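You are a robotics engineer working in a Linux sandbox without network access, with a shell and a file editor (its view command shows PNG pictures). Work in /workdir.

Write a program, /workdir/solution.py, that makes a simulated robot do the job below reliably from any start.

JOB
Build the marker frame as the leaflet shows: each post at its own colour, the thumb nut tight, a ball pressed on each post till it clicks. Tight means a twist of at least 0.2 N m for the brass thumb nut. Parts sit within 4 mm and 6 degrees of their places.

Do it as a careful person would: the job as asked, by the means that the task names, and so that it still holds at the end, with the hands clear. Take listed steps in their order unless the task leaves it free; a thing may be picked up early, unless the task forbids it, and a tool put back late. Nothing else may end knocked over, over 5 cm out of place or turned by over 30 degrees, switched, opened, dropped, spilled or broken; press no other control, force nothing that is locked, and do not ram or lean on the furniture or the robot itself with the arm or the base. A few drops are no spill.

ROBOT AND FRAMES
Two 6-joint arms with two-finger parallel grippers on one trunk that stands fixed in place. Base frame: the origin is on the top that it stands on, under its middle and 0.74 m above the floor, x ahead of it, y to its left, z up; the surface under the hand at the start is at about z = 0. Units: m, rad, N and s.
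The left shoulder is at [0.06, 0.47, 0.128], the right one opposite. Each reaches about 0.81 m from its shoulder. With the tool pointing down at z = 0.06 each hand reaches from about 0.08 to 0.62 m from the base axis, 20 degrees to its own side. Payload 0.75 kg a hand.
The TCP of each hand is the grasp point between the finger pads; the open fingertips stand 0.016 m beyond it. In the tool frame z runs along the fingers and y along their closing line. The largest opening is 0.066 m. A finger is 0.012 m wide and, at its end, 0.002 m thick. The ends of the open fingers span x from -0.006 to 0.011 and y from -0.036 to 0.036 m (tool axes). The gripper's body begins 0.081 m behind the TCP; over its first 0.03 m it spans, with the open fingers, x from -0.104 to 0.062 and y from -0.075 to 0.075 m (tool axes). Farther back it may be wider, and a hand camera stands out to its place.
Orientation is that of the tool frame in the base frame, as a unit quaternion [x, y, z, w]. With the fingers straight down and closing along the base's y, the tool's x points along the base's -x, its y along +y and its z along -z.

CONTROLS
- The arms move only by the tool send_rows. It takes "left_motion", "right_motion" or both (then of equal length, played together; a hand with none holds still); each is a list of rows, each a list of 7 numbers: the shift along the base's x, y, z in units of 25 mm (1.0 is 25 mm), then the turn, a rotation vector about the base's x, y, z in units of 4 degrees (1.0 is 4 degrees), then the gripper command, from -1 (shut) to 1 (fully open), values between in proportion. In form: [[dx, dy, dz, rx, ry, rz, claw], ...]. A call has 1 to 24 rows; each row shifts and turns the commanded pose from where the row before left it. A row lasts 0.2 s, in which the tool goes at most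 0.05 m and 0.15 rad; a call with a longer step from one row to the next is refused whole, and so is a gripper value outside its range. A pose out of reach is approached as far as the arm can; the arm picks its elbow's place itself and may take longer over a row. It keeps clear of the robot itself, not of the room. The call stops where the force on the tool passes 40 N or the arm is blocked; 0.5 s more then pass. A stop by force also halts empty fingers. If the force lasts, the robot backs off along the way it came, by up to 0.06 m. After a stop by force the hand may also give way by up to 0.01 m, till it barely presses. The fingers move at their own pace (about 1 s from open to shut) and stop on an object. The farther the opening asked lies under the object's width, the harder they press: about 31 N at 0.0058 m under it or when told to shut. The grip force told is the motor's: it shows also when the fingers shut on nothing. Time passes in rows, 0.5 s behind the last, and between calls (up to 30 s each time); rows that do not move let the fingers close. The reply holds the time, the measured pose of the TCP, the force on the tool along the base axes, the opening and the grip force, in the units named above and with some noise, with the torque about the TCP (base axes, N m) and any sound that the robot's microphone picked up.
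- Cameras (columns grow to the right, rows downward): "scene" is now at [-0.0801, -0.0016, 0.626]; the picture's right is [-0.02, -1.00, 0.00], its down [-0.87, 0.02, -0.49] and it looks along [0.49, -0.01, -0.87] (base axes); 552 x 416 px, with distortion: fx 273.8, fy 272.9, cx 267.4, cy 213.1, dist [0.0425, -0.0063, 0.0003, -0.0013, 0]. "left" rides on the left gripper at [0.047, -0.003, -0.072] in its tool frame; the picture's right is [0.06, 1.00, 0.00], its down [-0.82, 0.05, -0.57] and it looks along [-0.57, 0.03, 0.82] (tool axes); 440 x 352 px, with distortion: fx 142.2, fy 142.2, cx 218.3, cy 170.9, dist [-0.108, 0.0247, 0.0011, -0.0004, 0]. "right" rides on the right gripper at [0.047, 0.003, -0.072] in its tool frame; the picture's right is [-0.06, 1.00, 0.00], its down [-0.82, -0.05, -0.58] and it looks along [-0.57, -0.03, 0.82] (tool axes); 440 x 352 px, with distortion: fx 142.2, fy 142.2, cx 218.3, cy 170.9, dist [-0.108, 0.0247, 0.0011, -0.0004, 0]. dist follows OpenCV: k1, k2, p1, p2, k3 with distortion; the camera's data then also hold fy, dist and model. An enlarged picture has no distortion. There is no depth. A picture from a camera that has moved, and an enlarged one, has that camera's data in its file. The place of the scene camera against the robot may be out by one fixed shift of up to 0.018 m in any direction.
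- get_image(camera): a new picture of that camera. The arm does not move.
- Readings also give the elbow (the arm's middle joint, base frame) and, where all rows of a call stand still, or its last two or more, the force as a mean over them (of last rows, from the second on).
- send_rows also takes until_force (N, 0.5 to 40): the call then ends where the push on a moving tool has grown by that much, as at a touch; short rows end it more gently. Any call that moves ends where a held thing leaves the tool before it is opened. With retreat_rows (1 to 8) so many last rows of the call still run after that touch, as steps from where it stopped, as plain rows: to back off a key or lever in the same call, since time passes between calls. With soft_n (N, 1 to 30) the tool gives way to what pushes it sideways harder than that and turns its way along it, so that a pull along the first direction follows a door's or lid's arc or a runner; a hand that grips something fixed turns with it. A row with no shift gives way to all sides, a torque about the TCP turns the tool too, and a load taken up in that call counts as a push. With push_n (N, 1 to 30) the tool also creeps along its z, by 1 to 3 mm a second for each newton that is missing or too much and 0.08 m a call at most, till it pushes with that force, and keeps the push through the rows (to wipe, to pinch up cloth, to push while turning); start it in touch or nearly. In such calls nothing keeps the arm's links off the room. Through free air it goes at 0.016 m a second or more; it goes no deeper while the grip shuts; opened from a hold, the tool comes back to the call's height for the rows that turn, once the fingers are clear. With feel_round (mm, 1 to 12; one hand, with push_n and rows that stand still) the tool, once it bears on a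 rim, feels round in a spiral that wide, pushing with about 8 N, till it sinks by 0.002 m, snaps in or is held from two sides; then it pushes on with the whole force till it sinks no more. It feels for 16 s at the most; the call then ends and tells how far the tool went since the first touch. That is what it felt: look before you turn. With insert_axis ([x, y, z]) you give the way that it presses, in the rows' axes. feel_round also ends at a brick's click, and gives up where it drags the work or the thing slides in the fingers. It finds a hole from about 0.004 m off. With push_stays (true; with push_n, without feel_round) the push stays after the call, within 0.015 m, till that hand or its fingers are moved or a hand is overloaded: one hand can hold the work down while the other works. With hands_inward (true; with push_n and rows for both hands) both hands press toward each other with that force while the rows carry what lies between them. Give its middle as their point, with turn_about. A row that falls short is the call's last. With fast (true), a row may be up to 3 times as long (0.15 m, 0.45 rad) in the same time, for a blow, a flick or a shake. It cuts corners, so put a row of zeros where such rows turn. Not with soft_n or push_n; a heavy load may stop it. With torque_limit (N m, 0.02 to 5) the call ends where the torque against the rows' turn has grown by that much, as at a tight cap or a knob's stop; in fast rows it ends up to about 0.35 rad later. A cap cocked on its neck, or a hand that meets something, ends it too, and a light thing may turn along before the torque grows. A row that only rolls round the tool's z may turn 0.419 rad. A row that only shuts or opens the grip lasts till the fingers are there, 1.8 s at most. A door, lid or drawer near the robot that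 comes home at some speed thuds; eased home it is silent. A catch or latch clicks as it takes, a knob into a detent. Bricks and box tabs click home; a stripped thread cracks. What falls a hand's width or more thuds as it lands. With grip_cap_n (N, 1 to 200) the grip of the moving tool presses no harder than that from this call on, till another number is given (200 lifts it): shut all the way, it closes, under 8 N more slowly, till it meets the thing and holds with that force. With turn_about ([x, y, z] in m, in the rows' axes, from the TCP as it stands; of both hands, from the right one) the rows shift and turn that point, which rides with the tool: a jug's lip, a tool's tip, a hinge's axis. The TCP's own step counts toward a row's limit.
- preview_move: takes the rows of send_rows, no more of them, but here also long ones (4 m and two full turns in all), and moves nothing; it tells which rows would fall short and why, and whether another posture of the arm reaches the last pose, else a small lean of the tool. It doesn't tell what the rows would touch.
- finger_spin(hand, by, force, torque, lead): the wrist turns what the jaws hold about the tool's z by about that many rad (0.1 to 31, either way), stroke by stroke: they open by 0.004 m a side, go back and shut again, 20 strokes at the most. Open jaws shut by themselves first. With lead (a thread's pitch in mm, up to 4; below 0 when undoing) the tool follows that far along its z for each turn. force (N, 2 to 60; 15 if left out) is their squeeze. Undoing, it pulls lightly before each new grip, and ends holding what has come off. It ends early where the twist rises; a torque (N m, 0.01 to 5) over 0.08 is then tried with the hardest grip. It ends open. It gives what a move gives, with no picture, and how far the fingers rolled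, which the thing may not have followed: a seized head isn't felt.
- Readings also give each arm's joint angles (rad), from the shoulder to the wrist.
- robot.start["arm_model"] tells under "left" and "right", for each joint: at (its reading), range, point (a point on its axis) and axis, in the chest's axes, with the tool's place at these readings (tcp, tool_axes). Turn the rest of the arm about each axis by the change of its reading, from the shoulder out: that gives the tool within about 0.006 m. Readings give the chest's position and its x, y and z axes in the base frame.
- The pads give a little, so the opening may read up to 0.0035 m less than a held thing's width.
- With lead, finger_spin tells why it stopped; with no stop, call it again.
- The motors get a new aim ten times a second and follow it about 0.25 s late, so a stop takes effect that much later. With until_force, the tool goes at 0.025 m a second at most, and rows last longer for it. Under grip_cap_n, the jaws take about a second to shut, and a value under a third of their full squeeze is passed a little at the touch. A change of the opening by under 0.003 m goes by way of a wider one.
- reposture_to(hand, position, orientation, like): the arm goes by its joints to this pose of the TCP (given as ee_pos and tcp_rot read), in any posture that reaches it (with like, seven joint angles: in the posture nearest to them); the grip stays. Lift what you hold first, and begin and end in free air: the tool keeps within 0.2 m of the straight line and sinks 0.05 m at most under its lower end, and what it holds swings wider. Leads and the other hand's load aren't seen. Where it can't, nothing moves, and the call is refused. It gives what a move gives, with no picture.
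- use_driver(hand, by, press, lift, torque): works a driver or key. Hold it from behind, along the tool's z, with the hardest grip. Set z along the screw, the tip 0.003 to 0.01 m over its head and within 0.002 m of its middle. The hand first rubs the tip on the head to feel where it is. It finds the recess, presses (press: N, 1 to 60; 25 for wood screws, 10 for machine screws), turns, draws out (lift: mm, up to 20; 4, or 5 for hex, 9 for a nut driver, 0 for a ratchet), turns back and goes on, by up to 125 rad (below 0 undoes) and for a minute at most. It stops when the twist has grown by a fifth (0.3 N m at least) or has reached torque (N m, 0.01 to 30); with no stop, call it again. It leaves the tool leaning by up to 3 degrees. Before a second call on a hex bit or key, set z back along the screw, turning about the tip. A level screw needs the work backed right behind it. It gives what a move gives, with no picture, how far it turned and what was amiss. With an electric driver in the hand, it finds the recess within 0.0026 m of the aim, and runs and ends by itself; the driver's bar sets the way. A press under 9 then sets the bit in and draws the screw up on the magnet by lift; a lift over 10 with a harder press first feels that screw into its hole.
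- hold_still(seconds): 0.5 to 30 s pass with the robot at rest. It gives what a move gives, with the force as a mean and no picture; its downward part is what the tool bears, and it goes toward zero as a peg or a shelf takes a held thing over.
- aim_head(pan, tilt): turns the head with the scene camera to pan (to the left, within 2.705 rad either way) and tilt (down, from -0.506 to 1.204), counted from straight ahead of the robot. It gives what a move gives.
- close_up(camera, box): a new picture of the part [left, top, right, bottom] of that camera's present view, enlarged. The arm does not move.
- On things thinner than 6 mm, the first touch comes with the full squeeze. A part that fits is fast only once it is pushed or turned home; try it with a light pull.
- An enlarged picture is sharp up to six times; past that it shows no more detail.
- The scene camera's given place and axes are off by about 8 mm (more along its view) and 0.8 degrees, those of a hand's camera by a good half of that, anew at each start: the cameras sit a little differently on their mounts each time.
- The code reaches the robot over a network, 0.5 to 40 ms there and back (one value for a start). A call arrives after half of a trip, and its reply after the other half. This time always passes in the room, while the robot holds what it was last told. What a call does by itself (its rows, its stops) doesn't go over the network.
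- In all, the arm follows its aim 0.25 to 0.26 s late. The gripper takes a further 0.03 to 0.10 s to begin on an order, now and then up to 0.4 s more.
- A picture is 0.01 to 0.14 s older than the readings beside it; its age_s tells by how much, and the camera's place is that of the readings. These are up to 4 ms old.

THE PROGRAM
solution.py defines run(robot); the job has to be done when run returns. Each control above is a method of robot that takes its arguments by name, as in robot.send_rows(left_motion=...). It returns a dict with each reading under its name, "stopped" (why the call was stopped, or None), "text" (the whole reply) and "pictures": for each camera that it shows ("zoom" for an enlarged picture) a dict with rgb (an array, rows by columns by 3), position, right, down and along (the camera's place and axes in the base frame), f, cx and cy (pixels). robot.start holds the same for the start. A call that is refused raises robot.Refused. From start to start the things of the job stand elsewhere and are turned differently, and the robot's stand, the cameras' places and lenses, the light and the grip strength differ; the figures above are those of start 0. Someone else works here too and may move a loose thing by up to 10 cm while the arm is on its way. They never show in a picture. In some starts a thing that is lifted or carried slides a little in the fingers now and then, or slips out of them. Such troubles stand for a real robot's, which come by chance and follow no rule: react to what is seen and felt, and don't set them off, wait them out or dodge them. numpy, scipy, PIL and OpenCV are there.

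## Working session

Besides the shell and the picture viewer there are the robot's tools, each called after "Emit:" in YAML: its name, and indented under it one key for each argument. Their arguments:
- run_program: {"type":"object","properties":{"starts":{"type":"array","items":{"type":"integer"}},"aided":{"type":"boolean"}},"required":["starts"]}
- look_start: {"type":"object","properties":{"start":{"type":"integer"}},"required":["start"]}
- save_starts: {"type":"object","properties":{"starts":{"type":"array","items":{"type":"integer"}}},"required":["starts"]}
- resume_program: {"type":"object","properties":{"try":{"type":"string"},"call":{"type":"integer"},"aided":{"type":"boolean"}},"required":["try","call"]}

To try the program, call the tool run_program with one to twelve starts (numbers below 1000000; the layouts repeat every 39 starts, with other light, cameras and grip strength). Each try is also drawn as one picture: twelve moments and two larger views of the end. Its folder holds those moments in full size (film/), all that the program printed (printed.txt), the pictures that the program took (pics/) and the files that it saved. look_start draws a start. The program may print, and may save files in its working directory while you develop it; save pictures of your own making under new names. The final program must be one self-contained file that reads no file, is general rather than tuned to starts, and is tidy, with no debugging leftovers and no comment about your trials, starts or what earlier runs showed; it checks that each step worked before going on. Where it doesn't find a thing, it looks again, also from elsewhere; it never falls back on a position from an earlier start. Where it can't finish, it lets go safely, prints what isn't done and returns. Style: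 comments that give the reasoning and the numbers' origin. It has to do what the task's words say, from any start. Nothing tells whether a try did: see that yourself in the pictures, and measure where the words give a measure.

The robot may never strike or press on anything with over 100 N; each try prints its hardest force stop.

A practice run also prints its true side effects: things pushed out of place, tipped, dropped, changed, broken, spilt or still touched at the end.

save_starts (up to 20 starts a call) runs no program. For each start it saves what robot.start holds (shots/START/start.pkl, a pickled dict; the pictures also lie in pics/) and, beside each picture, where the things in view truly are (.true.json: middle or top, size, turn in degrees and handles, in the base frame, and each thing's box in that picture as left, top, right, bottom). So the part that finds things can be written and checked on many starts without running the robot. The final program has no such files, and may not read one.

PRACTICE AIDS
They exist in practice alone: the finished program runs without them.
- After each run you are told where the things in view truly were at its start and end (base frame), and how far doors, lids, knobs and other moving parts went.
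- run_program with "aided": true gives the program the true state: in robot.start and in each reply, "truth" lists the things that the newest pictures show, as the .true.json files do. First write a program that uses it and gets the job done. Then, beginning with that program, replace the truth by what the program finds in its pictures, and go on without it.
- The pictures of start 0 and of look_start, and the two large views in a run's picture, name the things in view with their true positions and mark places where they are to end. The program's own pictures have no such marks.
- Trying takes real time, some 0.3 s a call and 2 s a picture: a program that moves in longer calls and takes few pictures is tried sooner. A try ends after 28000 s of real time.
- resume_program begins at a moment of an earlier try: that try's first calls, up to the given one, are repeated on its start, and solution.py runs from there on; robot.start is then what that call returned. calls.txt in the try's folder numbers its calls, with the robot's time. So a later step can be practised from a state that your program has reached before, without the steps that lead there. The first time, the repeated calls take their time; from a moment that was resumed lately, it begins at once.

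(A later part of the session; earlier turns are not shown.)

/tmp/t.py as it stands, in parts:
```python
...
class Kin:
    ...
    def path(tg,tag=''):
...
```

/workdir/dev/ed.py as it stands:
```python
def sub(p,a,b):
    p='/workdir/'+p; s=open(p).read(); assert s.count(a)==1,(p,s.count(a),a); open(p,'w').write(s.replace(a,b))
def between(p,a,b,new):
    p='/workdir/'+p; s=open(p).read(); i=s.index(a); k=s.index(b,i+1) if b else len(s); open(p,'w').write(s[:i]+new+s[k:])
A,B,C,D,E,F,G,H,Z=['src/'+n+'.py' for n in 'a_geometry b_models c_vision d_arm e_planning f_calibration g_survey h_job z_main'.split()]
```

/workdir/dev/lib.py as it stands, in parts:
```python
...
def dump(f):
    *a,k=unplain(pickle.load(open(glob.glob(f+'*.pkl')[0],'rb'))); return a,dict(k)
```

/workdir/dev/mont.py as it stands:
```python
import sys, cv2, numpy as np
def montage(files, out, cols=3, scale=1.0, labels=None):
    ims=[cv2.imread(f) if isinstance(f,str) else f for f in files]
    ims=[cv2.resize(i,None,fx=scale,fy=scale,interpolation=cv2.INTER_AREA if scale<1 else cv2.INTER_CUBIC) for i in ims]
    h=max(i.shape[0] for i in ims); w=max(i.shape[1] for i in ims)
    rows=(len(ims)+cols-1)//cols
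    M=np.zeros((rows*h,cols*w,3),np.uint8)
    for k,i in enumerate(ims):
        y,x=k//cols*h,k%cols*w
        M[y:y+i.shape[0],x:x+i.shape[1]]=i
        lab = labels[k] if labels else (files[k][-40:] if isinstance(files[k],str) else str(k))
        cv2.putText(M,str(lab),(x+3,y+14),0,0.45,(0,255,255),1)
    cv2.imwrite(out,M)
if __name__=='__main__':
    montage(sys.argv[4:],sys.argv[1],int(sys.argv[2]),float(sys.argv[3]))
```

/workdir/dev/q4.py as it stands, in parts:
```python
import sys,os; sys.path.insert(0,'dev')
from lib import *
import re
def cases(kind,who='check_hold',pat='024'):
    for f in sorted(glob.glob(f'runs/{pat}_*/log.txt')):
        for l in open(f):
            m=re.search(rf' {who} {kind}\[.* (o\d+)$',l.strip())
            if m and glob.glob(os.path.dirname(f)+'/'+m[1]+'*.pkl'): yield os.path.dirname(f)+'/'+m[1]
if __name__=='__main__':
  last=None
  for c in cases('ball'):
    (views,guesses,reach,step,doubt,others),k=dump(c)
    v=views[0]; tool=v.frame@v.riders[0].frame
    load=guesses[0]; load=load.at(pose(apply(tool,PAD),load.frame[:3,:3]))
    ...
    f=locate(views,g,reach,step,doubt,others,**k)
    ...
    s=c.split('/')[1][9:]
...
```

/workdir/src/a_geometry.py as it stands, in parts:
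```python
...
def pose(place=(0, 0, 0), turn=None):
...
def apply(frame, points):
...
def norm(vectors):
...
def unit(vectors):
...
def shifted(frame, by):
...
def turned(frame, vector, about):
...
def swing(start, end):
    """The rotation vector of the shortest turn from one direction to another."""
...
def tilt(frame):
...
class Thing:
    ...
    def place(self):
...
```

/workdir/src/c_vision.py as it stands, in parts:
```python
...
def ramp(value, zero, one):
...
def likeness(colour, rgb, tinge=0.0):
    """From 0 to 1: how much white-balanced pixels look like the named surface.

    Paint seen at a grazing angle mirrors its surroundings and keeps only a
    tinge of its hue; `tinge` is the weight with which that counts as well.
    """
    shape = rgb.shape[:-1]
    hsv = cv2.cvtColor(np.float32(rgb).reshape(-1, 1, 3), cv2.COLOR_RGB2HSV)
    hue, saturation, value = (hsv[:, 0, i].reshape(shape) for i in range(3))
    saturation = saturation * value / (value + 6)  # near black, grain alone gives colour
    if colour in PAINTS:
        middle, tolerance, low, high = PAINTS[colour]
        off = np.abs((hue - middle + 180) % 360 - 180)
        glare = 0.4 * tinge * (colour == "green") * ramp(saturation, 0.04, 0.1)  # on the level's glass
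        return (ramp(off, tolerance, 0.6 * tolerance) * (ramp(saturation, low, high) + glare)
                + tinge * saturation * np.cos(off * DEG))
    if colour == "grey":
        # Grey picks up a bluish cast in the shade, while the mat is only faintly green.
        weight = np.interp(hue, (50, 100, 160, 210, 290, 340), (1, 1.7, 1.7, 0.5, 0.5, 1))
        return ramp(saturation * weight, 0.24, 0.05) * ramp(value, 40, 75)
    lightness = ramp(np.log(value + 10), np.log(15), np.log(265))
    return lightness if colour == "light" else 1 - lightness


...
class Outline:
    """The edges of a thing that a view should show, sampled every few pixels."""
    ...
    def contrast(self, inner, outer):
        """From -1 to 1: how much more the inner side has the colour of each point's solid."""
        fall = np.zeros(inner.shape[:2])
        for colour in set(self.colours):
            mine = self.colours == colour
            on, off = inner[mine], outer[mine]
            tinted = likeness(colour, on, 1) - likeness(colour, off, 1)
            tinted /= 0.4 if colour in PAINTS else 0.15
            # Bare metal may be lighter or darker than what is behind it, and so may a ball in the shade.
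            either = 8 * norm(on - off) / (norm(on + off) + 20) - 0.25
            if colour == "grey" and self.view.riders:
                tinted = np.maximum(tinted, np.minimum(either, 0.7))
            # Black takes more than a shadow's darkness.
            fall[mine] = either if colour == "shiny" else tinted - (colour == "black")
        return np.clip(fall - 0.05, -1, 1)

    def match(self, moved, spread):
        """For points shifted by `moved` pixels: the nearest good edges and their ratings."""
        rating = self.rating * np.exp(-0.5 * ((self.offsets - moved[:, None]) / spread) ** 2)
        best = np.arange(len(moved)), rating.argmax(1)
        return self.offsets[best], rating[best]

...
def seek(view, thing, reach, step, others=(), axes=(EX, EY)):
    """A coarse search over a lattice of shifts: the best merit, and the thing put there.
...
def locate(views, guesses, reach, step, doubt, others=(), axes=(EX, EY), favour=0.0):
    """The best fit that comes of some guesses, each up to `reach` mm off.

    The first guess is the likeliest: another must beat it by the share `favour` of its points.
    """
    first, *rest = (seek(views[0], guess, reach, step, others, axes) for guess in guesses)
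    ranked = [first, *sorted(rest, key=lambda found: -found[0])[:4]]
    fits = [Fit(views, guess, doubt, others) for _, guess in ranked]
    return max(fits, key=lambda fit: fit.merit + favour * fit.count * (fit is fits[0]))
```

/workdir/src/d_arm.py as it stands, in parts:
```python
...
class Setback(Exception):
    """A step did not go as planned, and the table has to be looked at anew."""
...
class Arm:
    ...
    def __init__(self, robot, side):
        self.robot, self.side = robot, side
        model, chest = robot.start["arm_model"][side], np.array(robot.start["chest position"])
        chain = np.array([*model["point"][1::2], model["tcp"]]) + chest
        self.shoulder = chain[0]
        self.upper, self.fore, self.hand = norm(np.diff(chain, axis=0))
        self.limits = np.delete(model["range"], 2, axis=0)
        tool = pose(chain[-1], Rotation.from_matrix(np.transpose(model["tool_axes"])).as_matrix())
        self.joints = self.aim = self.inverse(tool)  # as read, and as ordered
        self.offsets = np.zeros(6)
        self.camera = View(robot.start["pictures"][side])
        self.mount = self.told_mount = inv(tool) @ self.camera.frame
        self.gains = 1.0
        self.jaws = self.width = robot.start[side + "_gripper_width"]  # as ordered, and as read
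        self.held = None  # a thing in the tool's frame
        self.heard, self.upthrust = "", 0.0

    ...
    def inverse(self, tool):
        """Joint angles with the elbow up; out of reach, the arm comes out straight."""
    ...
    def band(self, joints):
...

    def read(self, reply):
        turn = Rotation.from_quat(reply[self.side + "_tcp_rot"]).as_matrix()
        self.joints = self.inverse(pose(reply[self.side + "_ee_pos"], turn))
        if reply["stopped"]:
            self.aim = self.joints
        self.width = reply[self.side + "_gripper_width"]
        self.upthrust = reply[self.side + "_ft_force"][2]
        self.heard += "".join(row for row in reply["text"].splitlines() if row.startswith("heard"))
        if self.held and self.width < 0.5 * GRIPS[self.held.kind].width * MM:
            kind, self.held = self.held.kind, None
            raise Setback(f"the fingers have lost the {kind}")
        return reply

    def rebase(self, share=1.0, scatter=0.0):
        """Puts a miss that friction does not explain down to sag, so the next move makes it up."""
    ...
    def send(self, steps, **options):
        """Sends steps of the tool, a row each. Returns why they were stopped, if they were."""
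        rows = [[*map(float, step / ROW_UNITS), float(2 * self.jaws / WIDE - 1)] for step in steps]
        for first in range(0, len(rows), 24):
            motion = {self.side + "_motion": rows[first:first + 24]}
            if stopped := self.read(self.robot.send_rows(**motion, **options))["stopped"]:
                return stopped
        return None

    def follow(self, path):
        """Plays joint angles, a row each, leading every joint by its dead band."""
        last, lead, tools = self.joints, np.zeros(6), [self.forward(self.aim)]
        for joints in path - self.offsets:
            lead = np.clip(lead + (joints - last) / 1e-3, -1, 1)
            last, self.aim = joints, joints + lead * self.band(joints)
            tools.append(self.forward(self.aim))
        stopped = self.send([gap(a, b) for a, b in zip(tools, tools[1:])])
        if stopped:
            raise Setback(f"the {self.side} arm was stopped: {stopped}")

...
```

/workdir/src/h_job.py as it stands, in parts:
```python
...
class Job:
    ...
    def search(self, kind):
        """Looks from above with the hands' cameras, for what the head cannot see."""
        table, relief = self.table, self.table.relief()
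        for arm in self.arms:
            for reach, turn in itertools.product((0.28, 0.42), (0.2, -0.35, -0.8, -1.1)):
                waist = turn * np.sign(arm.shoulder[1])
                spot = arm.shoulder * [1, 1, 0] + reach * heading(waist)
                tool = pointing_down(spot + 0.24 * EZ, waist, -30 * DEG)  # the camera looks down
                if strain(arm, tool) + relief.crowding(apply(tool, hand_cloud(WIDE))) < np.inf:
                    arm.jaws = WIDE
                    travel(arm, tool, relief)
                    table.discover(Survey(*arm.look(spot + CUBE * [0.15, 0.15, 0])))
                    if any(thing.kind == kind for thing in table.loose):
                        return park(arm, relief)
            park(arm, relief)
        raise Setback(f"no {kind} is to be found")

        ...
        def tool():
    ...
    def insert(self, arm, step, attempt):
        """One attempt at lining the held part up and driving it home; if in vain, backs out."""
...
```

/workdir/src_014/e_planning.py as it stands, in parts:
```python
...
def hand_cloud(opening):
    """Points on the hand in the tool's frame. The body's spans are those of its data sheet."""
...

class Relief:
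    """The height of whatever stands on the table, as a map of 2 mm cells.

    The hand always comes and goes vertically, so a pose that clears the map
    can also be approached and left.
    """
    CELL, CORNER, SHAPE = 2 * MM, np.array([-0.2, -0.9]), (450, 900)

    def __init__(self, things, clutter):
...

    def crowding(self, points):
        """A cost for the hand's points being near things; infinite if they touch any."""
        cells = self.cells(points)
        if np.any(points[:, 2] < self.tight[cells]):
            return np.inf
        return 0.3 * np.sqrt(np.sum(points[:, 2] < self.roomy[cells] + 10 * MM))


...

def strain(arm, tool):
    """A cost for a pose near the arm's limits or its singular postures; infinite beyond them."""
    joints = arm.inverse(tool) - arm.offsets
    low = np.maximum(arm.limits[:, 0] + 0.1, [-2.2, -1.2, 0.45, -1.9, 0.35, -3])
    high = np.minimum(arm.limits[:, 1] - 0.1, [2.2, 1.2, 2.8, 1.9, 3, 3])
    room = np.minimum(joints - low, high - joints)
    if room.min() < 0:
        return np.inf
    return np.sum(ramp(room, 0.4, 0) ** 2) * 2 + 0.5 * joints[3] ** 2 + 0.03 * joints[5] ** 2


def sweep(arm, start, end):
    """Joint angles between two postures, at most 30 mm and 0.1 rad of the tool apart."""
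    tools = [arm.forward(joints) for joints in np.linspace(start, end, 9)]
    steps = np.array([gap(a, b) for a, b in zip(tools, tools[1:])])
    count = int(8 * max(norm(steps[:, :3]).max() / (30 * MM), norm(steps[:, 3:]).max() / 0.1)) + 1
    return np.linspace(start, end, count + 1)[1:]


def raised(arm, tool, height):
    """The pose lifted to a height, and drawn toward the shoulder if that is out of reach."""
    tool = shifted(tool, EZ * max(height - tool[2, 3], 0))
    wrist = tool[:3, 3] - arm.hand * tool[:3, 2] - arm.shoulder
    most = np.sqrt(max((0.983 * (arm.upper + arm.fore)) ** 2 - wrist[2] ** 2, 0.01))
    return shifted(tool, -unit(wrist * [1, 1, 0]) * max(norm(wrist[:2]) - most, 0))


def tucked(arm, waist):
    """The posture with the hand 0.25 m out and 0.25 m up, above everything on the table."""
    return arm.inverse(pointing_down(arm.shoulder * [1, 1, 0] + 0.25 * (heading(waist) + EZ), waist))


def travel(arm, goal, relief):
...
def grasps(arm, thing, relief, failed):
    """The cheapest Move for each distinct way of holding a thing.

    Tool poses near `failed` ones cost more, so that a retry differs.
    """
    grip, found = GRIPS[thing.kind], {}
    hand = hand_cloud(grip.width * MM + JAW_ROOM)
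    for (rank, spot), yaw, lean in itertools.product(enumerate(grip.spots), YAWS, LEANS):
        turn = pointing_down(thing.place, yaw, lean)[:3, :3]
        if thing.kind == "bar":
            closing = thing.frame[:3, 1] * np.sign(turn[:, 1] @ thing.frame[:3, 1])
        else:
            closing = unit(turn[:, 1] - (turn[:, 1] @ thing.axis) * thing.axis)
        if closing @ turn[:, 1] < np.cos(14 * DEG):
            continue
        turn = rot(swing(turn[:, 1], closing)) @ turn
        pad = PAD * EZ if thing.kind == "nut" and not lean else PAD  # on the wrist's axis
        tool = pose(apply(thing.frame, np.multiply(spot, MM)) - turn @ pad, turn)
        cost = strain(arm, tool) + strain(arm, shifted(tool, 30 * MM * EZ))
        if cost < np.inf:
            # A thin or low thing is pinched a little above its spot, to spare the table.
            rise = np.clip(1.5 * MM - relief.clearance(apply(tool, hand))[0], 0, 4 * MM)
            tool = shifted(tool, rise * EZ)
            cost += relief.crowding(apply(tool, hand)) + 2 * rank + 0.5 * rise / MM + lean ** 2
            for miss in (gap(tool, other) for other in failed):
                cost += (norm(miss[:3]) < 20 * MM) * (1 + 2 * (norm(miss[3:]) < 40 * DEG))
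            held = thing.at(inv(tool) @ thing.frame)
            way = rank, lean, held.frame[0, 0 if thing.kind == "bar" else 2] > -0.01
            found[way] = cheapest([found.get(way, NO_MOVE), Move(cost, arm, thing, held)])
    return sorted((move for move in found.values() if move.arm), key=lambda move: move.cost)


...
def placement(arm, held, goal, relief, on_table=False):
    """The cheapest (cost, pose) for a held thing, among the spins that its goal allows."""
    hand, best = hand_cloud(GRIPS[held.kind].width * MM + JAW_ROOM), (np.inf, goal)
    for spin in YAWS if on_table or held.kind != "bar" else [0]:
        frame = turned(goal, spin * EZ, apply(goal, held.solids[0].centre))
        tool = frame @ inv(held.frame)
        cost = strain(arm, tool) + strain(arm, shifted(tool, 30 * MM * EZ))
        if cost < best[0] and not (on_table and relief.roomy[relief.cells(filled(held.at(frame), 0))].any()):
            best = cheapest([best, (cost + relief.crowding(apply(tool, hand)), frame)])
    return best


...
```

```bash
cd /workdir && cat > dev/q5.py <<'E'
import sys,os; sys.path.insert(0,'dev')
from q4 import *
import lib
def mk(gain,cap,noval):
    def contrast(self, inner, outer):
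        fall = np.zeros(inner.shape[:2])
        for colour in set(self.colours):
            mine = self.colours == colour
            on, off = inner[mine], outer[mine]
            tinted = likeness(colour, on, 1) - likeness(colour, off, 1)
            if colour=='grey' and noval:
                up=lambda c:c*np.maximum(1,75/(c.max(-1,keepdims=True)+1)) if noval==1 else c+np.maximum(0,75-c.max(-1,keepdims=True))
                tinted = likeness(colour, up(on), 1) - likeness(colour, up(off), 1)
            tinted /= 0.4 if colour in PAINTS else 0.15
            d=norm(on - off) / (norm(on + off) + 20)
            if colour == "grey": tinted = np.maximum(tinted, np.minimum(gain*d-.25, cap))
            fall[mine] = 8*d-.25 if colour == "shiny" else tinted - (colour == "black")
        return np.clip(fall - 0.05, -1, 1)
    return contrast
D=[(c,dump(c)) for c in cases('ball')]
rng=np.random.default_rng(0); off=rng.uniform(-4,4,(len(D),3))*[1,0,1]*MM
for cfg in [(8,.7,0),(8,1,2),(5,1,2),(3.5,1,2),(5,1,1)]:
    Outline.contrast=mk(*cfg); sup=[];bad=[]
    for (c,((views,guesses,reach,step,doubt,others),k)),o in zip(D,off):
        v=views[0]; tool=v.frame@v.riders[0].frame
        load=guesses[0]; load=load.at(pose(apply(tool,PAD+o),load.frame[:3,:3]))
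        g=[load.at(turned(load.frame,tool[:3,1]*a*DEG,apply(tool,PAD))) for a in sorted(range(-30,31,5),key=abs)]
        f=locate(views,g,reach,step,doubt,others,**k)
        h=f.thing.at(inv(tool)@f.thing.frame); sup.append(f.support)
        if h.place[2]>.013 or f.support<.6: bad.append(c[14:]+':%.0f/%.0f'%(h.place[2]*1000,f.support*100))
        elif norm(swing(load.axis,f.thing.axis))>8*DEG and '48' not in c: bad.append(c[14:]+':t%.0f'%(norm(swing(load.axis,f.thing.axis))/DEG))
    print(cfg,'%.2f'%np.mean(sup),bad,flush=True)
E
python3 dev/q5.py; cat dev/s5.py | head -30
```

```text
(8, 0.7, 0) 0.90 ['39/o066:t30', '39/o068:t20', '39/o074:16/65', '39/o076:16/56', '41/o091:t20', '48/o065:20/61', '48/o066:18/58', '48/o068:20/57', '48/o070:14/56', '48/o072:20/57', '48/o076:16/49', '48/o080:19/49', '51/o089:14/76', '51/o202:17/59', '53/o235:18/57', '60/o193:16/65', '63/o089:t25', '69/o085:t30', '69/o087:t25']
(8, 1, 2) 0.91 ['48/o086:9/54', '53/o235:18/60', '63/o089:t25', '69/o085:t30']
(5, 1, 2) 0.90 ['41/o091:t20', '48/o086:13/51', '63/o089:t25', '69/o085:t25']
(3.5, 1, 2) 0.88 ['41/o091:t15', '63/o089:t25', '69/o085:t25', '69/o087:t25']
(5, 1, 1) 0.91 ['63/o089:t25', '69/o085:t25']
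from lib import *
ims=[];lab=[]
for a in sys.argv[1:]:
    s,k,n=a.split(','); s=int(s); d=glob.glob(f'/workdir/runs/*_start{s}/pano.png')[0][:-9]; j=restore(sorted(glob.glob(d+'/s*.pkl'))[0]); v=pano(d); p=truth(s)[0]
    M=j.table.plate@inv(pose([*p['centre'][:2],0],rot(EZ*p['yaw']*DEG))); t=[t for t in truth(s) if NAMES.get(t['name'])==k][int(n)]
    g=part(k,pose(turn=rot(EY*t['tilt']*DEG))); g=g.at(shifted(g.frame,apply(M,t['centre'])-mid(g))); f=locate([v],[g],6,2,doubts(2,1,2,1),j.table.boards)
    c=np.int32(v.project(mid(g))); r=36; w=copy.copy(v); w.rgb=v.rgb[c[1]-r:c[1]+r,c[0]-r:c[0]+r]; w.size=np.array([2*r,2*r]); w.middle=v.middle-(c-r)
    ims.append(draw(w,[f.thing],j.table.boards,4)); lab.append(a+' %.2f'%f.support)
montage(ims,'/workdir/view/a.png',4,1,lab)
```

```bash
cd /workdir && head -c 900 dev/s3.py; echo; echo ----; head -c 900 dev/s4.py; echo; echo ---; head -c 700 dev/s2.py; echo; ls runs/*/pano.png | wc -l; ls runs/024_start39/pics | head; ls runs/024_start39/pics | wc -l; du -sh runs
```

```text
from lib import *
# crops round true places: s kind index
ims=[];lab=[]
for a in sys.argv[1:]:
    s,x,y,z,*r=map(float,a.split(',')); s=int(s); d=glob.glob(f'/workdir/runs/*_start{s}/pano.png')[0][:-9]; j=restore(sorted(glob.glob(d+'/s*.pkl'))[0]); v=pano(d); p=truth(s)[0]
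    M=j.table.plate@inv(pose([*p['centre'][:2],0],rot(EZ*p['yaw']*DEG))); c=np.int32(v.project(apply(M,np.array([x,y,z])*MM))); r=int(r[0]) if r else 40
    im=np.uint8(v.rgb[c[1]-r:c[1]+r,c[0]-r:c[0]+r,::-1]); ims.append(cv2.resize(im,(300,300),interpolation=cv2.INTER_CUBIC)); lab.append(a)
montage(ims,'/workdir/view/a.png',4,1,lab)

----
from lib import *
ims=[]
for s in map(int,sys.argv[1:]):
    d=glob.glob(f'/workdir/runs/*_start{s}/pano.png')[0][:-9]; j=restore(sorted(glob.glob(d+'/s*.pkl'))[0]); v=pano(d); T=j.table; T.loose=[]; T.update(v); sv=Survey(v)
    im=np.uint8(v.rgb[:,:,::-1]).copy(); st=sv.strange(T.things())
    for m,c in ((st,(0,0,255)),(sv.mask('grey'),(255,255,0)),(silhouette(v,T.things()),(0,255,0))):
        cv2.drawContours(im,cv2.findContours(np.uint8(m),cv2.RETR_LIST,cv2.CHAIN_APPROX_NONE)[0],-1,c,2)
    m=np.argwhere(v.rgb.any(2)); im=im[m[:,0].min():m[:,0].max()]; ims.append(cv2.resize(im,None,fx=1300/im.shape[1],fy=1300/im.shape[1],interpolation=cv2.INTER_AREA))
cv2.imwrite('../view/a.png',np.vstack(ims))

---
from lib import *
import multiprocessing as mp
cv2.setNumThreads(1)
_e=Survey.explain; SUP=[]
def explain(*a):
    f=_e(*a); SUP.append(f); return f
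Survey.explain=explain
def one(d):
    SUP.clear()
    s=int(d.split('start')[1]); j=restore(sorted(glob.glob(d+'/s*.pkl'))[0]); T=j.table; T.loose=[]; v=pano(d); t0=time.time(); T.update(v); t1=time.time()
    cv2.imwrite(f'/workdir/view/p{s}.jpg',crop(draw(v,T.things(),(),1)))
    return '%d %.0fs %s %s'%(s,t1-t0,' '.join('%s%s%.2f'%('' if f.thing in T.loose else '-',f.thing.kind[:2],f.support) for f in SUP if .4<f.support<.8),score(s,T))
ds=[d for d in sorted(glob.glob('/workdir/runs/*/pano.png')) if len(sys.argv)<2 or d[:-9].split('start')[1
12
000_left.json
000_left.png
000_right.json
000_right.png
000_scene.json
000_scene.png
001_zoom.json
001_zoom.png
002_zoom.json
002_zoom.png
834
3.0G	runs
```

```bash
cd /workdir/dev && cat > q6.py <<'E'
import sys,os; sys.path.insert(0,'dev')
from q4 import *
out=[]
for c in cases('ball','take'):
    a,k=dump(c); f=locate(*a,**k); out.append('%s:%.0f/%.0f'%(c[14:],tilt(f.thing.frame)/DEG,f.support*100))
print(' '.join(out))
E
python3 s2.py | cut -c1-220; (cd ..; python3 dev/q6.py); python3 - <<'E'
from ed import *
sub(C,'''            either = 8 * norm(on - off) / (norm(on + off) + 20) - 0.25
            if colour == "grey" and self.view.riders:
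                tinted = np.maximum(tinted, np.minimum(either, 0.7))
            # Black takes more than a shadow's darkness.
            fall[mine] = either if colour == "shiny" else tinted - (colour == "black")
''','''            change = norm(on - off) / (norm(on + off) + 20)
            fall[mine] = {"shiny": 8 * change - 0.25, "grey": np.maximum(5 * change - 0.25, tinted),
                          "black": tinted - 1}.get(colour, tinted)  # black is darker than any shadow
''')
sub(C,'''        return ramp(saturation * weight, 0.24, 0.05) * ramp(value, 40, 75)''','''        return ramp(saturation * weight, 0.24, 0.05) * np.maximum(ramp(value, 40, 75), tinge)''')
E
echo; python3 s2.py | cut -c1-220; (cd ..; python3 dev/q6.py)
```

```text
12 4s bl0.79 ye0.63 ye0.77 ba0.70 ba0.79 ba0.77 worst 5.8 
14 4s ye0.79 ba0.68 ba0.76 ba0.79 worst 2.1 
19 3s ba0.70 ba0.79 worst 2.1 
2 3s nu0.78 ye0.77 ba0.65 worst 4.5 
21 4s bl0.71 ye0.67 ba0.63 ba0.65 worst 2.4 
24 3s bl0.73 bl0.76 ye0.74 ye0.75 ba0.66 ba0.76 ba0.65 worst 3.3 
26 3s bl0.76 bl0.73 ye0.74 ba0.72 ba0.74 ba0.58 worst 5.1 
30 4s bl0.71 bl0.74 ye0.77 ye0.64 ba0.74 ba0.74 ba0.56 worst 2.5 EXTRA ball[ 443 -619   12] t125
32 4s ba0.52 ba0.75 worst 1.8 
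33 3s bl0.71 ba0.77 ba0.79 ba0.77 ba0.76 ba0.79 ba0.74 worst 3.1 
6 3s ba0.78 ba0.65 ba0.79 worst 6.2 TILT ball[151 -93  12] t72 true 0
9 3s ba0.72 ba0.79 ba0.74 ba0.79 worst 4.2 
39/o063:0/90 39/o071:0/93 39/o079:0/91 39/o087:0/90 41/o072:0/98 41/o080:1/90 41/o088:1/91 41/o096:1/89 41/o193:0/85 41/o203:0/92 48/o063:0/90 51/o063:1/84 51/o071:1/95 51/o079:0/94 51/o087:1/89 51/o181:1/94 51/o197:0/100 51/o199:0/90 53/o066:0/96 53/o074:1/97 53/o082:0/84 53/o090:1/100 53/o223:1/97 53/o233:1/100 60/o063:1/96 60/o071:0/87 60/o079:1/87 60/o087:1/88 60/o187:2/100 60/o197:1/87 63/o066:0/89 63/o074:0/96 63/o082:0/95 63/o094:1/96 63/o183:0/100 63/o193:0/99 63/o195:0/95 65/o063:0/98 65/o071:0/98 65/o079:1/90 65/o087:72/2 65/o089:1/86 65/o183:0/88 65/o193:2/94 69/o066:0/93 69/o074:1/93 69/o082:1/89 69/o090:1/100 69/o179:1/96 69/o189:158/88 69/o194:69/99 69/o196:68/99 71/o069:0/95 71/o077:0/93 71/o085:0/90 71/o093:1/97 71/o187:0/98 71/o197:1/93 72/o063:1/89 72/o071:1/78 72/o079:1/90 72/o087:2/99 72/o173:0/95 72/o183:0/98

12 4s bl0.79 ye0.63 ye0.77 ba0.70 ba0.79 ba0.77 worst 5.8 
14 4s ye0.79 ba0.68 ba0.76 ba0.79 worst 2.1 
19 3s ba0.70 ba0.79 worst 2.1 
2 4s nu0.78 ye0.77 ba0.65 worst 4.5 
21 4s bl0.71 ye0.67 ba0.63 ba0.65 worst 2.4 
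24 3s bl0.73 bl0.76 ye0.74 ye0.75 ba0.66 ba0.76 ba0.65 worst 3.3 
26 3s bl0.76 bl0.73 ye0.74 ba0.72 ba0.74 ba0.58 worst 5.1 
30 3s bl0.71 bl0.74 ye0.77 ye0.64 ba0.74 ba0.74 ba0.52 worst 2.5 EXTRA ball[ 443 -619   12] t125
32 4s ba0.41 ba0.45 ba0.48 ba0.75 ba0.48 worst 1.8 EXTRA ball[ 419 -496   17] t1; EXTRA ball[ 435 -521   18] t0; EXTRA ball[ 460 -512   12] t72
33 3s bl0.71 ba0.77 ba0.70 ba0.77 ba0.76 ba0.79 ba0.74 ba0.62 worst 5.8 TILT ball[ 154 -162   12] t72 true 0; EXTRA ball[ 460 -617   12] t72
6 3s ba0.78 ba0.65 ba0.79 worst 6.2 TILT ball[151 -93  12] t72 true 0
9 3s ba0.72 ba0.79 ba0.74 ba0.79 worst 4.2 
39/o063:0/90 39/o071:0/93 39/o079:0/91 39/o087:0/90 41/o072:0/98 41/o080:1/90 41/o088:1/91 41/o096:1/89 41/o193:0/85 41/o203:0/92 48/o063:0/90 51/o063:1/84 51/o071:1/95 51/o079:0/94 51/o087:1/89 51/o181:1/94 51/o197:0/100 51/o199:0/90 53/o066:0/96 53/o074:1/97 53/o082:0/84 53/o090:1/100 53/o223:1/97 53/o233:1/100 60/o063:1/96 60/o071:0/87 60/o079:1/87 60/o087:1/90 60/o187:2/100 60/o197:1/87 63/o066:0/89 63/o074:0/96 63/o082:0/95 63/o094:1/96 63/o183:0/100 63/o193:0/100 63/o195:0/95 65/o063:0/98 65/o071:0/98 65/o079:1/90 65/o087:72/2 65/o089:1/86 65/o183:0/88 65/o193:2/94 69/o066:0/93 69/o074:1/93 69/o082:1/89 69/o090:1/100 69/o179:1/96 69/o189:158/88 69/o194:69/99 69/o196:68/99 71/o069:0/94 71/o077:0/93 71/o085:0/90 71/o093:1/97 71/o187:0/98 71/o197:1/93 72/o063:1/89 72/o071:1/78 72/o079:1/90 72/o087:2/99 72/o173:0/97 72/o183:0/98
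```

```bash
cd /workdir/runs && grep " take " 024_*/log.txt | awk '{for(i=1;i<=NF;i++) if($i=="sup" && $(i+1)<0.66) print}' | cut -c5-140; echo; grep " confirm " 024_*/log.txt | awk '{for(i=1;i<=NF;i++) if($i=="sup" && $(i+1)<0.6) print}' | cut -c5-140; echo;  grep " sight_seat " 024_*/log.txt | awk '{for(i=1;i<=NF;i++) if($i=="sup" && $(i+1)<0.62) print}' | cut -c5-140 | head; echo; grep "home False" 024_*/log.txt | cut -c5-100; grep "find_mount\| cal " 024_*/log.txt | cut -c5-130 | awk '/ cal /{print;next}{for(i=1;i<=NF;i++) if($i=="sup" && $(i+1)<0.9) print}'
```

```text
start41/log.txt: 768 #653  take nut[ 200 -322   11] t90 sup 0.65 n 125 [ 2.3 -1.  -1.9  1.3 -0.1  0.5] o115
start53/log.txt: 179 #183  take red[319 332   5] t0 sup 0.54 n 73 [ 0.4 -0.  -1.5 -1.4 -0.8  0. ] o024
start53/log.txt: 201 #208  take red[319 422   6] t0 sup 0.63 n 95 [ 0.3  0.5  2.6 -0.5 -0.5  0. ] o027
start53/log.txt:1291 #1221  take red[320 333   2] t1 sup 0.56 n 85 [ 3.3  1.  -0.7  0.1 -2.1  0. ] o198
start60/log.txt: 227 #229  take blue[232 280   3] t1 sup 0.64 n 89 [-0.4 -0.6  1.  -0.9  0.  -0. ] o034
start60/log.txt: 340 #336  take blue[157 329   2] t0 sup 0.65 n 77 [ 0.4 -0.8  0.3 -0.5 -0.6 -0. ] o054
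start60/log.txt: 765 #731  take nut[98  6  0] t0 sup 0.00 n 0 [-3.9  6.1  0.  -0.   0.   0. ] o115
start63/log.txt: 265 #243  take yellow[228 526   3] t1 sup 0.47 n 55 [ 0.8  1.2 -1.1  0.8 -0.6  0. ] o044
start63/log.txt: 283 #262  take yellow[231 435   3] t1 sup 0.56 n 59 [ 0.6 -0.1 -0.9 -0.2  0.4 -0. ] o047
start63/log.txt: 331 #310  take blue[230 481   3] t1 sup 0.63 n 88 [ 0.8  0.7 -0.9  0.5 -0.5  0. ] o057
start65/log.txt: 219 #220  take blue[346 533  -1] t0 sup 0.63 n 84 [ 0.3 -0.4  0.   0.2 -0.5 -0. ] o034
start65/log.txt: 274 #274  take yellow[297 444   1] t1 sup 0.61 n 70 [-0.  -0.9  0.8 -0.6 -1.2 -0. ] o044
start65/log.txt: 531 #527  take ball[81 92 17] t0 sup 0.00 n 0 [14.  12.  -0.1  0.   0.   0. ] o087
start65/log.txt: 905 #869  take red[320 574   0] t1 sup 0.62 n 90 [ 0.8  1.   1.1  1.2 -0.3 -0. ] o158
start69/log.txt: 206 #173  take red[291 316  10] t0 sup 0.54 n 80 [ 0.9 -0.3  1.9 -0.4 -0.8 -0. ] o024

start39/log.txt: 674 #622  confirm bar[308  35  85] t1 sup 0.56 n 55 [-0.3  0.   1.   0.5  0.2 -0. ] o104
start53/log.txt:1386 #1311  confirm yellow[323 183  93] t1 sup 0.55 n 36 [-0.3  0.3 -3.4 -0.7 -0.3 -0. ] o221
start63/log.txt: 246 #223  confirm blue[254 256   6] t2 sup 0.47 n 34 [ 0.3 -0.2 -7.8 -1.2  0.8 -0. ] o041
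start65/log.txt: 642 #630  confirm bar[272 246  83] t1 sup 0.59 n 79 [ 0.9  0.1 -0.3  0.1  0.7 -0. ] o106
start72/log.txt: 654 #600  confirm bar[299 -21  86] t0 sup 0.59 n 57 [ 0.2 -0.4  1.1 -0.2  0.6  0. ] o104


start39/log.txt: 736 #679  home False [-0.3 -3.3 13.8 -4.3 -0.5  0. ]
start48/log.txt: 432 #385  home False [ -1.8   3.7 -28.3   0.3   0.3  -0. ]
start51/log.txt:1054 #1025  home False [ 0.9 -1.7  7.3 -0.7 -0.5 -0. ]
start53/log.txt: 839 #841  home False [ 0.8 -0.6  2.1 -0.5 -0.5  0.1]
start53/log.txt: 858 #855  home False [ 0.9 -0.3  2.4 -0.5 -0.2  0. ]
start60/log.txt: 659 #638  home False [ 1.7 -0.2  3.7  1.7 -1.   0.9]
start63/log.txt: 520 #481  home False [ 1.  -3.9 -4.4 -0.6 -0.5  0. ]
start39/log.txt:  33 #39  cal [0.]
start39/log.txt:  38 #43  cal [0.6 0.6]
start39/log.txt:  45 #48  cal [0.9 1.2 0.7]
start39/log.txt:  55 #54  cal [0.6 1.4 0.7 0.6]
start39/log.txt:  73 #63  cal [0.2 0.5 0.4 0.7 0. ]
start39/log.txt:  79 #68  cal [0.3 0.4 0.4 0.5 0.6 0.6]
start39/log.txt:  86 #73  cal [0.3 0.4 0.4 0.5 0.4 0.5 0.2]
start39/log.txt:  95 #78  cal [0.3 0.4 0.4 0.6 0.6 0.9 0.2 1.2]
start39/log.txt: 104 #82  cal [0.2 0.5 0.4 0.9 0.4 0.1 0.6 0.7]
start41/log.txt:  30 #29  cal [0.]
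start41/log.txt:  36 #34  cal [0.4 0.5]
start41/log.txt:  43 #39  cal [1.2 1.1 0.9]
start41/log.txt:  52 #44  cal [0.6 1.2 1.  1. ]
start41/log.txt:  70 #53  cal [0.4 0.3 0.4 0.6 0. ]
start41/log.txt:  76 #58  cal [0.4 0.4 0.4 0.6 1.2 1.2]
start41/log.txt:  84 #64  cal [0.4 0.4 0.4 0.6 1.3 1.7 2.2]
start41/log.txt:  94 #70  cal [0.4 0.4 0.5 0.6 1.3 2.  1.7 0.8]
start41/log.txt: 102 #74  cal [0.4 0.3 0.4 0.6 0.6 0.5 0.3 0.7]
start48/log.txt:  32 #35  cal [0.]
start48/log.txt:  37 #40  cal [0.9 0.7]
start48/log.txt:  44 #44  cal [2.8 0.6 1.4]
start48/log.txt:  52 #49  cal [0.8 1.2 2.1 1.7]
start48/log.txt:  71 #59  cal [0.5 0.4 0.2 0.5 0. ]
start48/log.txt:  76 #63  cal [0.5 0.4 0.2 0.5 0.2 0.1]
start48/log.txt:  83 #67  cal [0.5 0.4 0.2 0.6 0.4 0.3 0.5]
start48/log.txt:  92 #73  cal [0.5 0.4 0.2 0.5 0.3 0.3 0.5 0.2]
start48/log.txt: 102 #77  cal [0.5 0.4 0.2 0.7 0.3 0.4 0.6 0.2]
start51/log.txt:  25 #41  cal [0.]
start51/log.txt:  30 #45  cal [1.  1.1]
start51/log.txt:  37 #50  cal [6.5 2.  2. ]
start51/log.txt:  46 #55  cal [3.9 4.3 3.8 1.4]
start51/log.txt:  64 #65  cal [0.3 0.4 0.1 0.6 0. ]
start51/log.txt:  69 #70  cal [0.4 0.4 0.3 0.7 0.4 0.5]
start51/log.txt:  76 #74  cal [0.5 0.4 0.4 0.7 1.2 0.9 1.8]
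start51/log.txt:  86 #80  cal [0.6 0.4 0.6 0.8 1.2 1.  2.1 0.6]
start51/log.txt:  96 #84  cal [0.5 0.4 0.4 0.7 1.4 0.9 0.5 0.5]
start53/log.txt:  31 #43  cal [0.]
start53/log.txt:  37 #48  cal [0.2 0.3]
start53/log.txt:  44 #52  cal [1.  0.5 1.4]
start53/log.txt:  52 #58  cal [1.2 0.5 1.3 0.9]
start53/log.txt:  71 #68  cal [0.6 0.6 0.7 0.9 0. ]
start53/log.txt:  77 #74  cal [0.6 0.6 0.7 0.8 0.9 0.9]
start53/log.txt:  85 #79  cal [0.6 0.6 0.7 0.9 1.4 1.2 1.6]
start53/log.txt:  94 #84  cal [0.6 0.6 0.7 0.9 1.7 1.1 1.9 0.8]
start53/log.txt: 103 #88  cal [0.6 1.  0.9 1.6 0.4 0.9 0.8 0.7]
start60/log.txt:  32 #44  cal [0.]
start60/log.txt:  38 #49  cal [0.1 0.1]
start60/log.txt:  44 #53  cal [0.5 0.2 0.2]
start60/log.txt:  53 #58  cal [0.8 0.4 0.7 1.1]
start60/log.txt:  70 #66  cal [0.6 0.4 0.2 0.7 0. ]
start60/log.txt:  76 #71  cal [0.6 0.3 0.2 0.7 0.4 0.4]
start60/log.txt:  83 #75  cal [0.6 0.3 0.2 0.7 0.3 0.4 0.6]
start60/log.txt:  91 #80  cal [0.6 0.5 0.1 0.8 0.5 0.7 0.4 0.8]
start60/log.txt: 100 #84  cal [0.6 0.5 0.2 0.9 0.1 0.3 0.2 0.4]
start63/log.txt:  24 #33  cal [0.]
start63/log.txt:  29 #37  cal [0.4 0.4]
start63/log.txt:  37 #42  cal [4.1 1.3 1.4]
start63/log.txt:  46 #47  cal [3.6 1.4 2.1 1.6]
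start63/log.txt:  64 #57  cal [1.7 0.4 0.9 0.8 0.1]
start63/log.txt:  74 #62  cal [1.6 0.5 1.1 0.8 0.3 0.4]
start63/log.txt:  88 #70  cal [1.5 0.5 1.5 0.9 1.9 1.  2.2]
start63/log.txt:  99 #76  cal [1.3 0.5 2.1 1.1 1.9 0.9 2.2 1.4]
start63/log.txt: 108 #80  cal [1.3 0.5 1.9 1.  1.9 1.4 1.3 1.5]
start65/log.txt:  23 #38  cal [0.]
start65/log.txt:  27 #42  cal [0.8 0.8]
start65/log.txt:  35 #47  cal [2.4 1.6 0.6]
start65/log.txt:  43 #52  cal [1.7 2.2 0.8 1.2]
start65/log.txt:  61 #61  cal [0.3 0.7 0.5 0.8 0. ]
start65/log.txt:  66 #66  cal [0.3 0.7 0.5 0.8 0.2 0.1]
start65/log.txt:  75 #73  cal [0.4 0.7 0.4 0.9 0.9 0.1 0.9]
start65/log.txt:  85 #78  cal [0.4 0.7 0.4 1.1 0.7 0.5 1.  0.8]
start65/log.txt:  95 #83  cal [0.6 0.8 0.7 1.3 0.9 0.5 0.5 1.1]
start69/log.txt:  31 #37  cal [0.]
start69/log.txt:  36 #42  cal [0.7 0.7]
start69/log.txt:  44 #47  cal [1.3 1.2 0.6]
start69/log.txt:  53 #52  cal [0.7 1.6 0.9 1.1]
start69/log.txt:  72 #61  cal [0.2 0.5 0.7 0.3 0. ]
start69/log.txt:  81 #67  cal [0.2 0.7 0.6 0.6 0.9 1. ]
start69/log.txt:  89 #72  cal [0.2 0.9 0.6 0.8 0.2 1.3 1. ]
start69/log.txt:  98 #77  cal [0.2 1.  0.6 1.  0.2 1.4 1.  0.3]
start69/log.txt: 107 #81  cal [0.2 0.7 0.6 0.5 0.4 0.5 0.2 0.3]
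start71/log.txt:  32 #37  cal [0.]
start71/log.txt:  36 #41  cal [0.3 0.4]
start71/log.txt:  43 #45  cal [1.  0.8 0.6]
start71/log.txt:  52 #50  cal [0.7 0.8 0.7 0.4]
start71/log.txt:  72 #61  cal [0.2 0.4 0.3 0.2 0. ]
start71/log.txt:  76 #65  cal [0.2 0.4 0.3 0.2 0.2 0.2]
start71/log.txt:  84 #70  cal [0.2 0.4 0.3 0.2 0.3 0.4 0.3]
start71/log.txt:  93 #75  cal [0.3 0.4 0.3 0.3 0.2 0.6 0.4 0.4]
start71/log.txt: 102 #79  cal [0.2 0.4 0.3 0.2 0.1 0.5 0.1 0.4]
start72/log.txt:  34 #39  cal [0.]
start72/log.txt:  38 #43  cal [0.9 0.9]
start72/log.txt:  46 #48  cal [1.8 1.7 2.1]
start72/log.txt:  54 #53  cal [1.7 2.1 2.1 0.5]
start72/log.txt:  71 #61  cal [0.4 0.4 0.5 0.3 0. ]
start72/log.txt:  77 #66  cal [0.4 0.5 0.5 0.3 0.5 0.6]
start72/log.txt:  84 #70  cal [0.5 0.6 0.5 0.5 1.8 1.7 2.5]
start72/log.txt:  92 #75  cal [0.5 0.7 0.6 0.8 0.8 2.  2.4 1.6]
start72/log.txt: 101 #79  cal [0.5 0.7 0.5 0.7 0.2 0.7 0.8 0.8]
```

```bash
cd /workdir && r=runs/024_start; python3 dev/mont.py view/a.jpg 2 0.55 ${r}53/o024*.jpg ${r}63/o044*.jpg ${r}69/o024*.jpg ${r}65/o034*.jpg  ${r}63/o041*.jpg ${r}53/o221*.jpg
```

```text
(no output)
```

View /workdir/view/a.jpg

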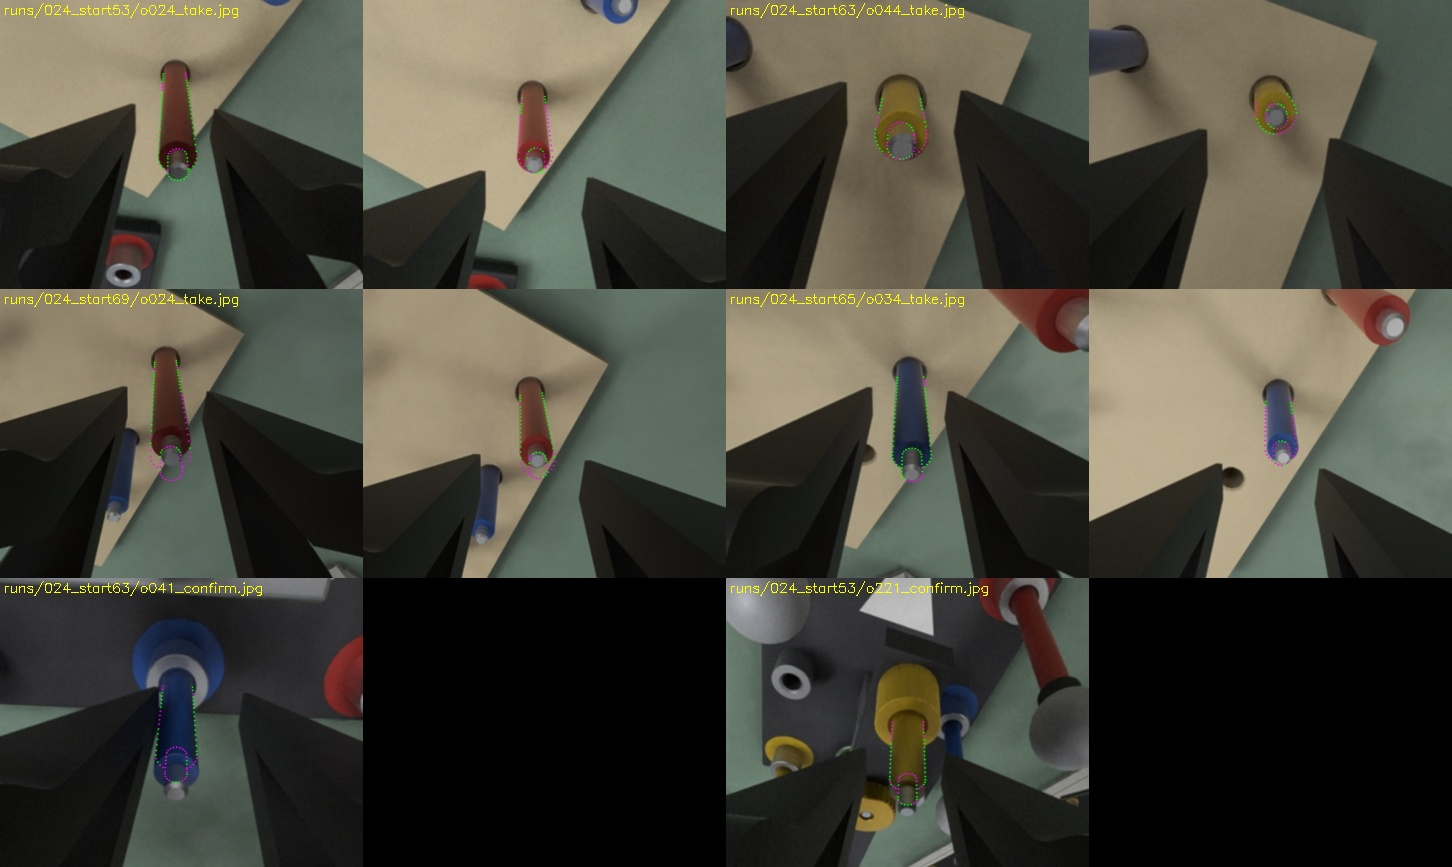

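```bash
cd /workdir && cp -r src src_024 && cd dev && python3 - <<'E'
from ed import *
# vision
between(C,'''    def contrast(self, inner, outer):''','''    def match(''','''    def contrast(self, inner, outer):
        """From -1 to 1: how much more the inner side has the colour of each point's solid."""
        falls = np.zeros(inner.shape[:2])
        for colour in set(self.colours):
            mine = self.colours == colour
            on, off = inner[mine], outer[mine]
            if colour == "grey" and self.view.riders:  # in a hand's shadow, grey can be all but black
                colour = "neutral"
            change = norm(on - off) / (norm(on + off) + 20)  # to lighter or to darker
            fall = likeness(colour, on, 1) - likeness(colour, off, 1)
            fall /= 0.4 if colour in PAINTS else 0.15
            falls[mine] = {"shiny": 8 * change - 0.25,
                           "neutral": np.maximum(5 * change - 0.25, fall),
                           "black": fall - 1}.get(colour, fall)  # black is darker than a shadow
        return np.clip(falls - 0.05, -1, 1)

''')
sub(C,'''    if colour == "grey":
        # Grey picks''','''    if colour in ("grey", "neutral"):
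        # Grey picks''')
sub(C,'''np.maximum(ramp(value, 40, 75), tinge)''','''(ramp(value, 40, 75) if colour == "grey" else 1)''')
between(C,'''    first, *rest = (seek''',None,'''    first, *rest = (seek(views[0], guess, reach, step, others, axes) for guess in guesses)
    rest = [found for _, found in sorted(rest, key=lambda found: -found[0])[:4]]
    fits = [Fit(views, start, doubt, others) for start in (guesses[0], first[1], *rest)]
    return max(fits, key=lambda fit: fit.merit + favour * fit.count * (fit in fits[:2]))


''')
# arm
sub(D,'''        self.jaws = self.width = robot.start[side + "_gripper_width"]  # as ordered, and as read''',
'''        self.jaws = self.width = min(robot.start[side + "_gripper_width"], WIDE)  # ordered, and read''')
sub(D,'''    def read(self, reply):
''','''    def read(self, reply):
        """Takes in a reply's readings. Returns why its call ended early, if it did."""
''')
sub(D,'''        if reply["stopped"]:
            self.aim = self.joints
''','''        stopped = next((reply[key] for key in reply if "out of reach" in key), reply["stopped"])
        if stopped:
            self.aim = self.joints
''')
sub(D,'''        return reply

    def rebase''','''        return stopped

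    def rebase''')
sub(D,'''            if stopped := self.read(self.robot.send_rows(**motion, **options))["stopped"]:
                return stopped
''','''            try:
                reply = self.robot.send_rows(**motion, **options)
            except self.robot.Refused as why:
                self.aim = self.joints
                raise Setback(f"a move of the {self.side} arm was refused: {why}") from why
            if stopped := self.read(reply):
                return stopped
''')
sub(D,'''            last, self.aim = joints, joints + lead * self.band(joints)
''','''            last, self.aim = joints, np.clip(joints + lead * self.band(joints), *self.limits)
''')
sub(D,'''        self.limits = np.delete(model["range"], 2, axis=0)
''','''        self.limits = np.delete(model["range"], 2, axis=0).T + [[0.02], [-0.02]]  # lows, highs
        self.limits[0, 2] = CRANK + 0.12  # the elbow is not to be stretched quite straight
''')
# planning
between(E,'''def strain(arm, tool):''','''def sweep(''','''def strain(arm, tool):
    """A cost for a pose near the arm's limits or its singular postures; infinite beyond them.

    With the elbow at 0.55 rad, 9 mm of reach are left for corrections.
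    """
    joints = arm.inverse(tool)
    low, high = arm.limits + arm.offsets
    room = np.minimum(joints - np.maximum(low + 0.1, [-2.2, -1.2, 0.55, -1.9, 0.35, -3]),
                      np.minimum(high - 0.1, [2.2, 1.2, 2.8, 1.9, 3, 3]) - joints)
    if room.min() < 0:
        return np.inf
    return np.sum(ramp(room, 0.4, 0) ** 2) * 2 + 0.5 * joints[3] ** 2 + 0.03 * joints[5] ** 2


''')
between(E,'''def raised(arm, tool, height):''','''def tucked(''','''def raised(arm, tool, height):
    """The pose lifted to a height, and drawn toward the shoulder as far as elbow and wrist need."""
    tool = shifted(tool, EZ * max(height - tool[2, 3], 0))
    inward = unit((arm.shoulder - tool[:3, 3] + arm.hand * tool[:3, 2]) * [1, 1, 0])
    for _ in range(60):
        joints = arm.inverse(tool)
        if joints[2] > 0.45 and joints[4] - arm.offsets[4] < arm.limits[1, 4] - 0.03:
            break
        tool = shifted(tool, 2 * MM * inward)
    return tool


''')
sub(E,'''    def crowding(self, points):
        """A cost for the hand's points being near things; infinite if they touch any."""
        cells = self.cells(points)
        if np.any(points[:, 2] < self.tight[cells]):
            return np.inf
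        return 0.3 * np.sqrt(np.sum(points[:, 2] < self.roomy[cells] + 10 * MM))
''','''    def crowding(self, tool, hand):
        """A cost for things near the hand's points or in its camera's way; infinite if they touch."""
        points, sight = apply(tool, hand), apply(tool, SIGHT_LINE)
        cells = self.cells(points)
        if np.any(points[:, 2] < self.tight[cells]):
            return np.inf
        return (0.3 * np.sqrt(np.sum(points[:, 2] < self.roomy[cells] + 10 * MM))
                + 2 * np.any(sight[:, 2] < self.tight[self.cells(sight)]))
''')
sub(E,'''class Relief:''','''SIGHT_LINE = np.linspace((47, 0, -72), (12, 0, -4), 20) * MM  # from a hand's camera to its fingertips


class Relief:''')
sub(E,'''relief.crowding(apply(tool, hand)) + 2 * rank''','''relief.crowding(tool, hand) + 2 * rank''')
sub(E,'''relief.crowding(apply(tool, hand)), frame)''','''relief.crowding(tool, hand), frame)''')
sub(E,'''        if cost < np.inf:
            # A thin or low''','''        # The bar's raised end could come right before the camera.
        if cost < np.inf and norm(corners - apply(tool, SIGHT_LINE[0])).min() > 30 * MM:
            # A thin or low''')
sub(E,'''    grip, found = GRIPS[thing.kind], {}
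''','''    grip, corners, found = GRIPS[thing.kind], thing.corners, {}
''')
sub(H,'''relief.crowding(apply(tool, hand_cloud(WIDE)))''','''relief.crowding(tool, hand_cloud(WIDE))''')
E
cat p5.py; cat p4.py | head -40
```

```text
from lib import *
j=restore(sys.argv[1]); t0=time.time()
print([brief(x) for x in j.table.loose])
m=j.plan(j.remaining()[0]); print(m.arm.side,m.cost,inv(m.held.frame)[:3,3]*1000,'lean',np.arctan2(-m.held.axis[0],-m.held.axis[2])/DEG,m.rest is not None and brief(m.thing.at(m.rest)),time.time()-t0)
from lib import *
d='/workdir/runs/013_start2'; j=restore(sorted(glob.glob(d+'/s*.pkl'))[0]); T=j.table; T.loose=[]; T.update(pano(d))
nut=[t for t in T.loose if t.kind=='nut'][0]; R=T.relief(but=nut); P=Planner(j.arms,R,[]); print(nut.axis,np.array(P.spots)[:,:2].T)
def rep(t):
  for a in j.arms:
    for m in grasps(a,t,R,[]):
        tool=t.frame@inv(m.held.frame)
        print(a.side,'%.1f'%m.cost,'hold %.0f'%(np.arctan2(-m.held.axis[0],-m.held.axis[2])/DEG),'lean %.0f'%(np.arcsin(-tool[2,0])/DEG),np.array([setting_down(m,0,s,R).cost for s in P.spots]))
rep(nut)
print(); rep(nut.resting(P.spots[0]))
im=cv2.applyColorMap(np.uint8(np.sqrt(R.bare/.3)*255),cv2.COLORMAP_TURBO)
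for s in P.spots: cv2.circle(im,tuple(int(x) for x in R.cells(s)[::-1]),3,(255,255,255),-1)
cv2.imwrite('../view/a.png',im[::-1,::-1])
```

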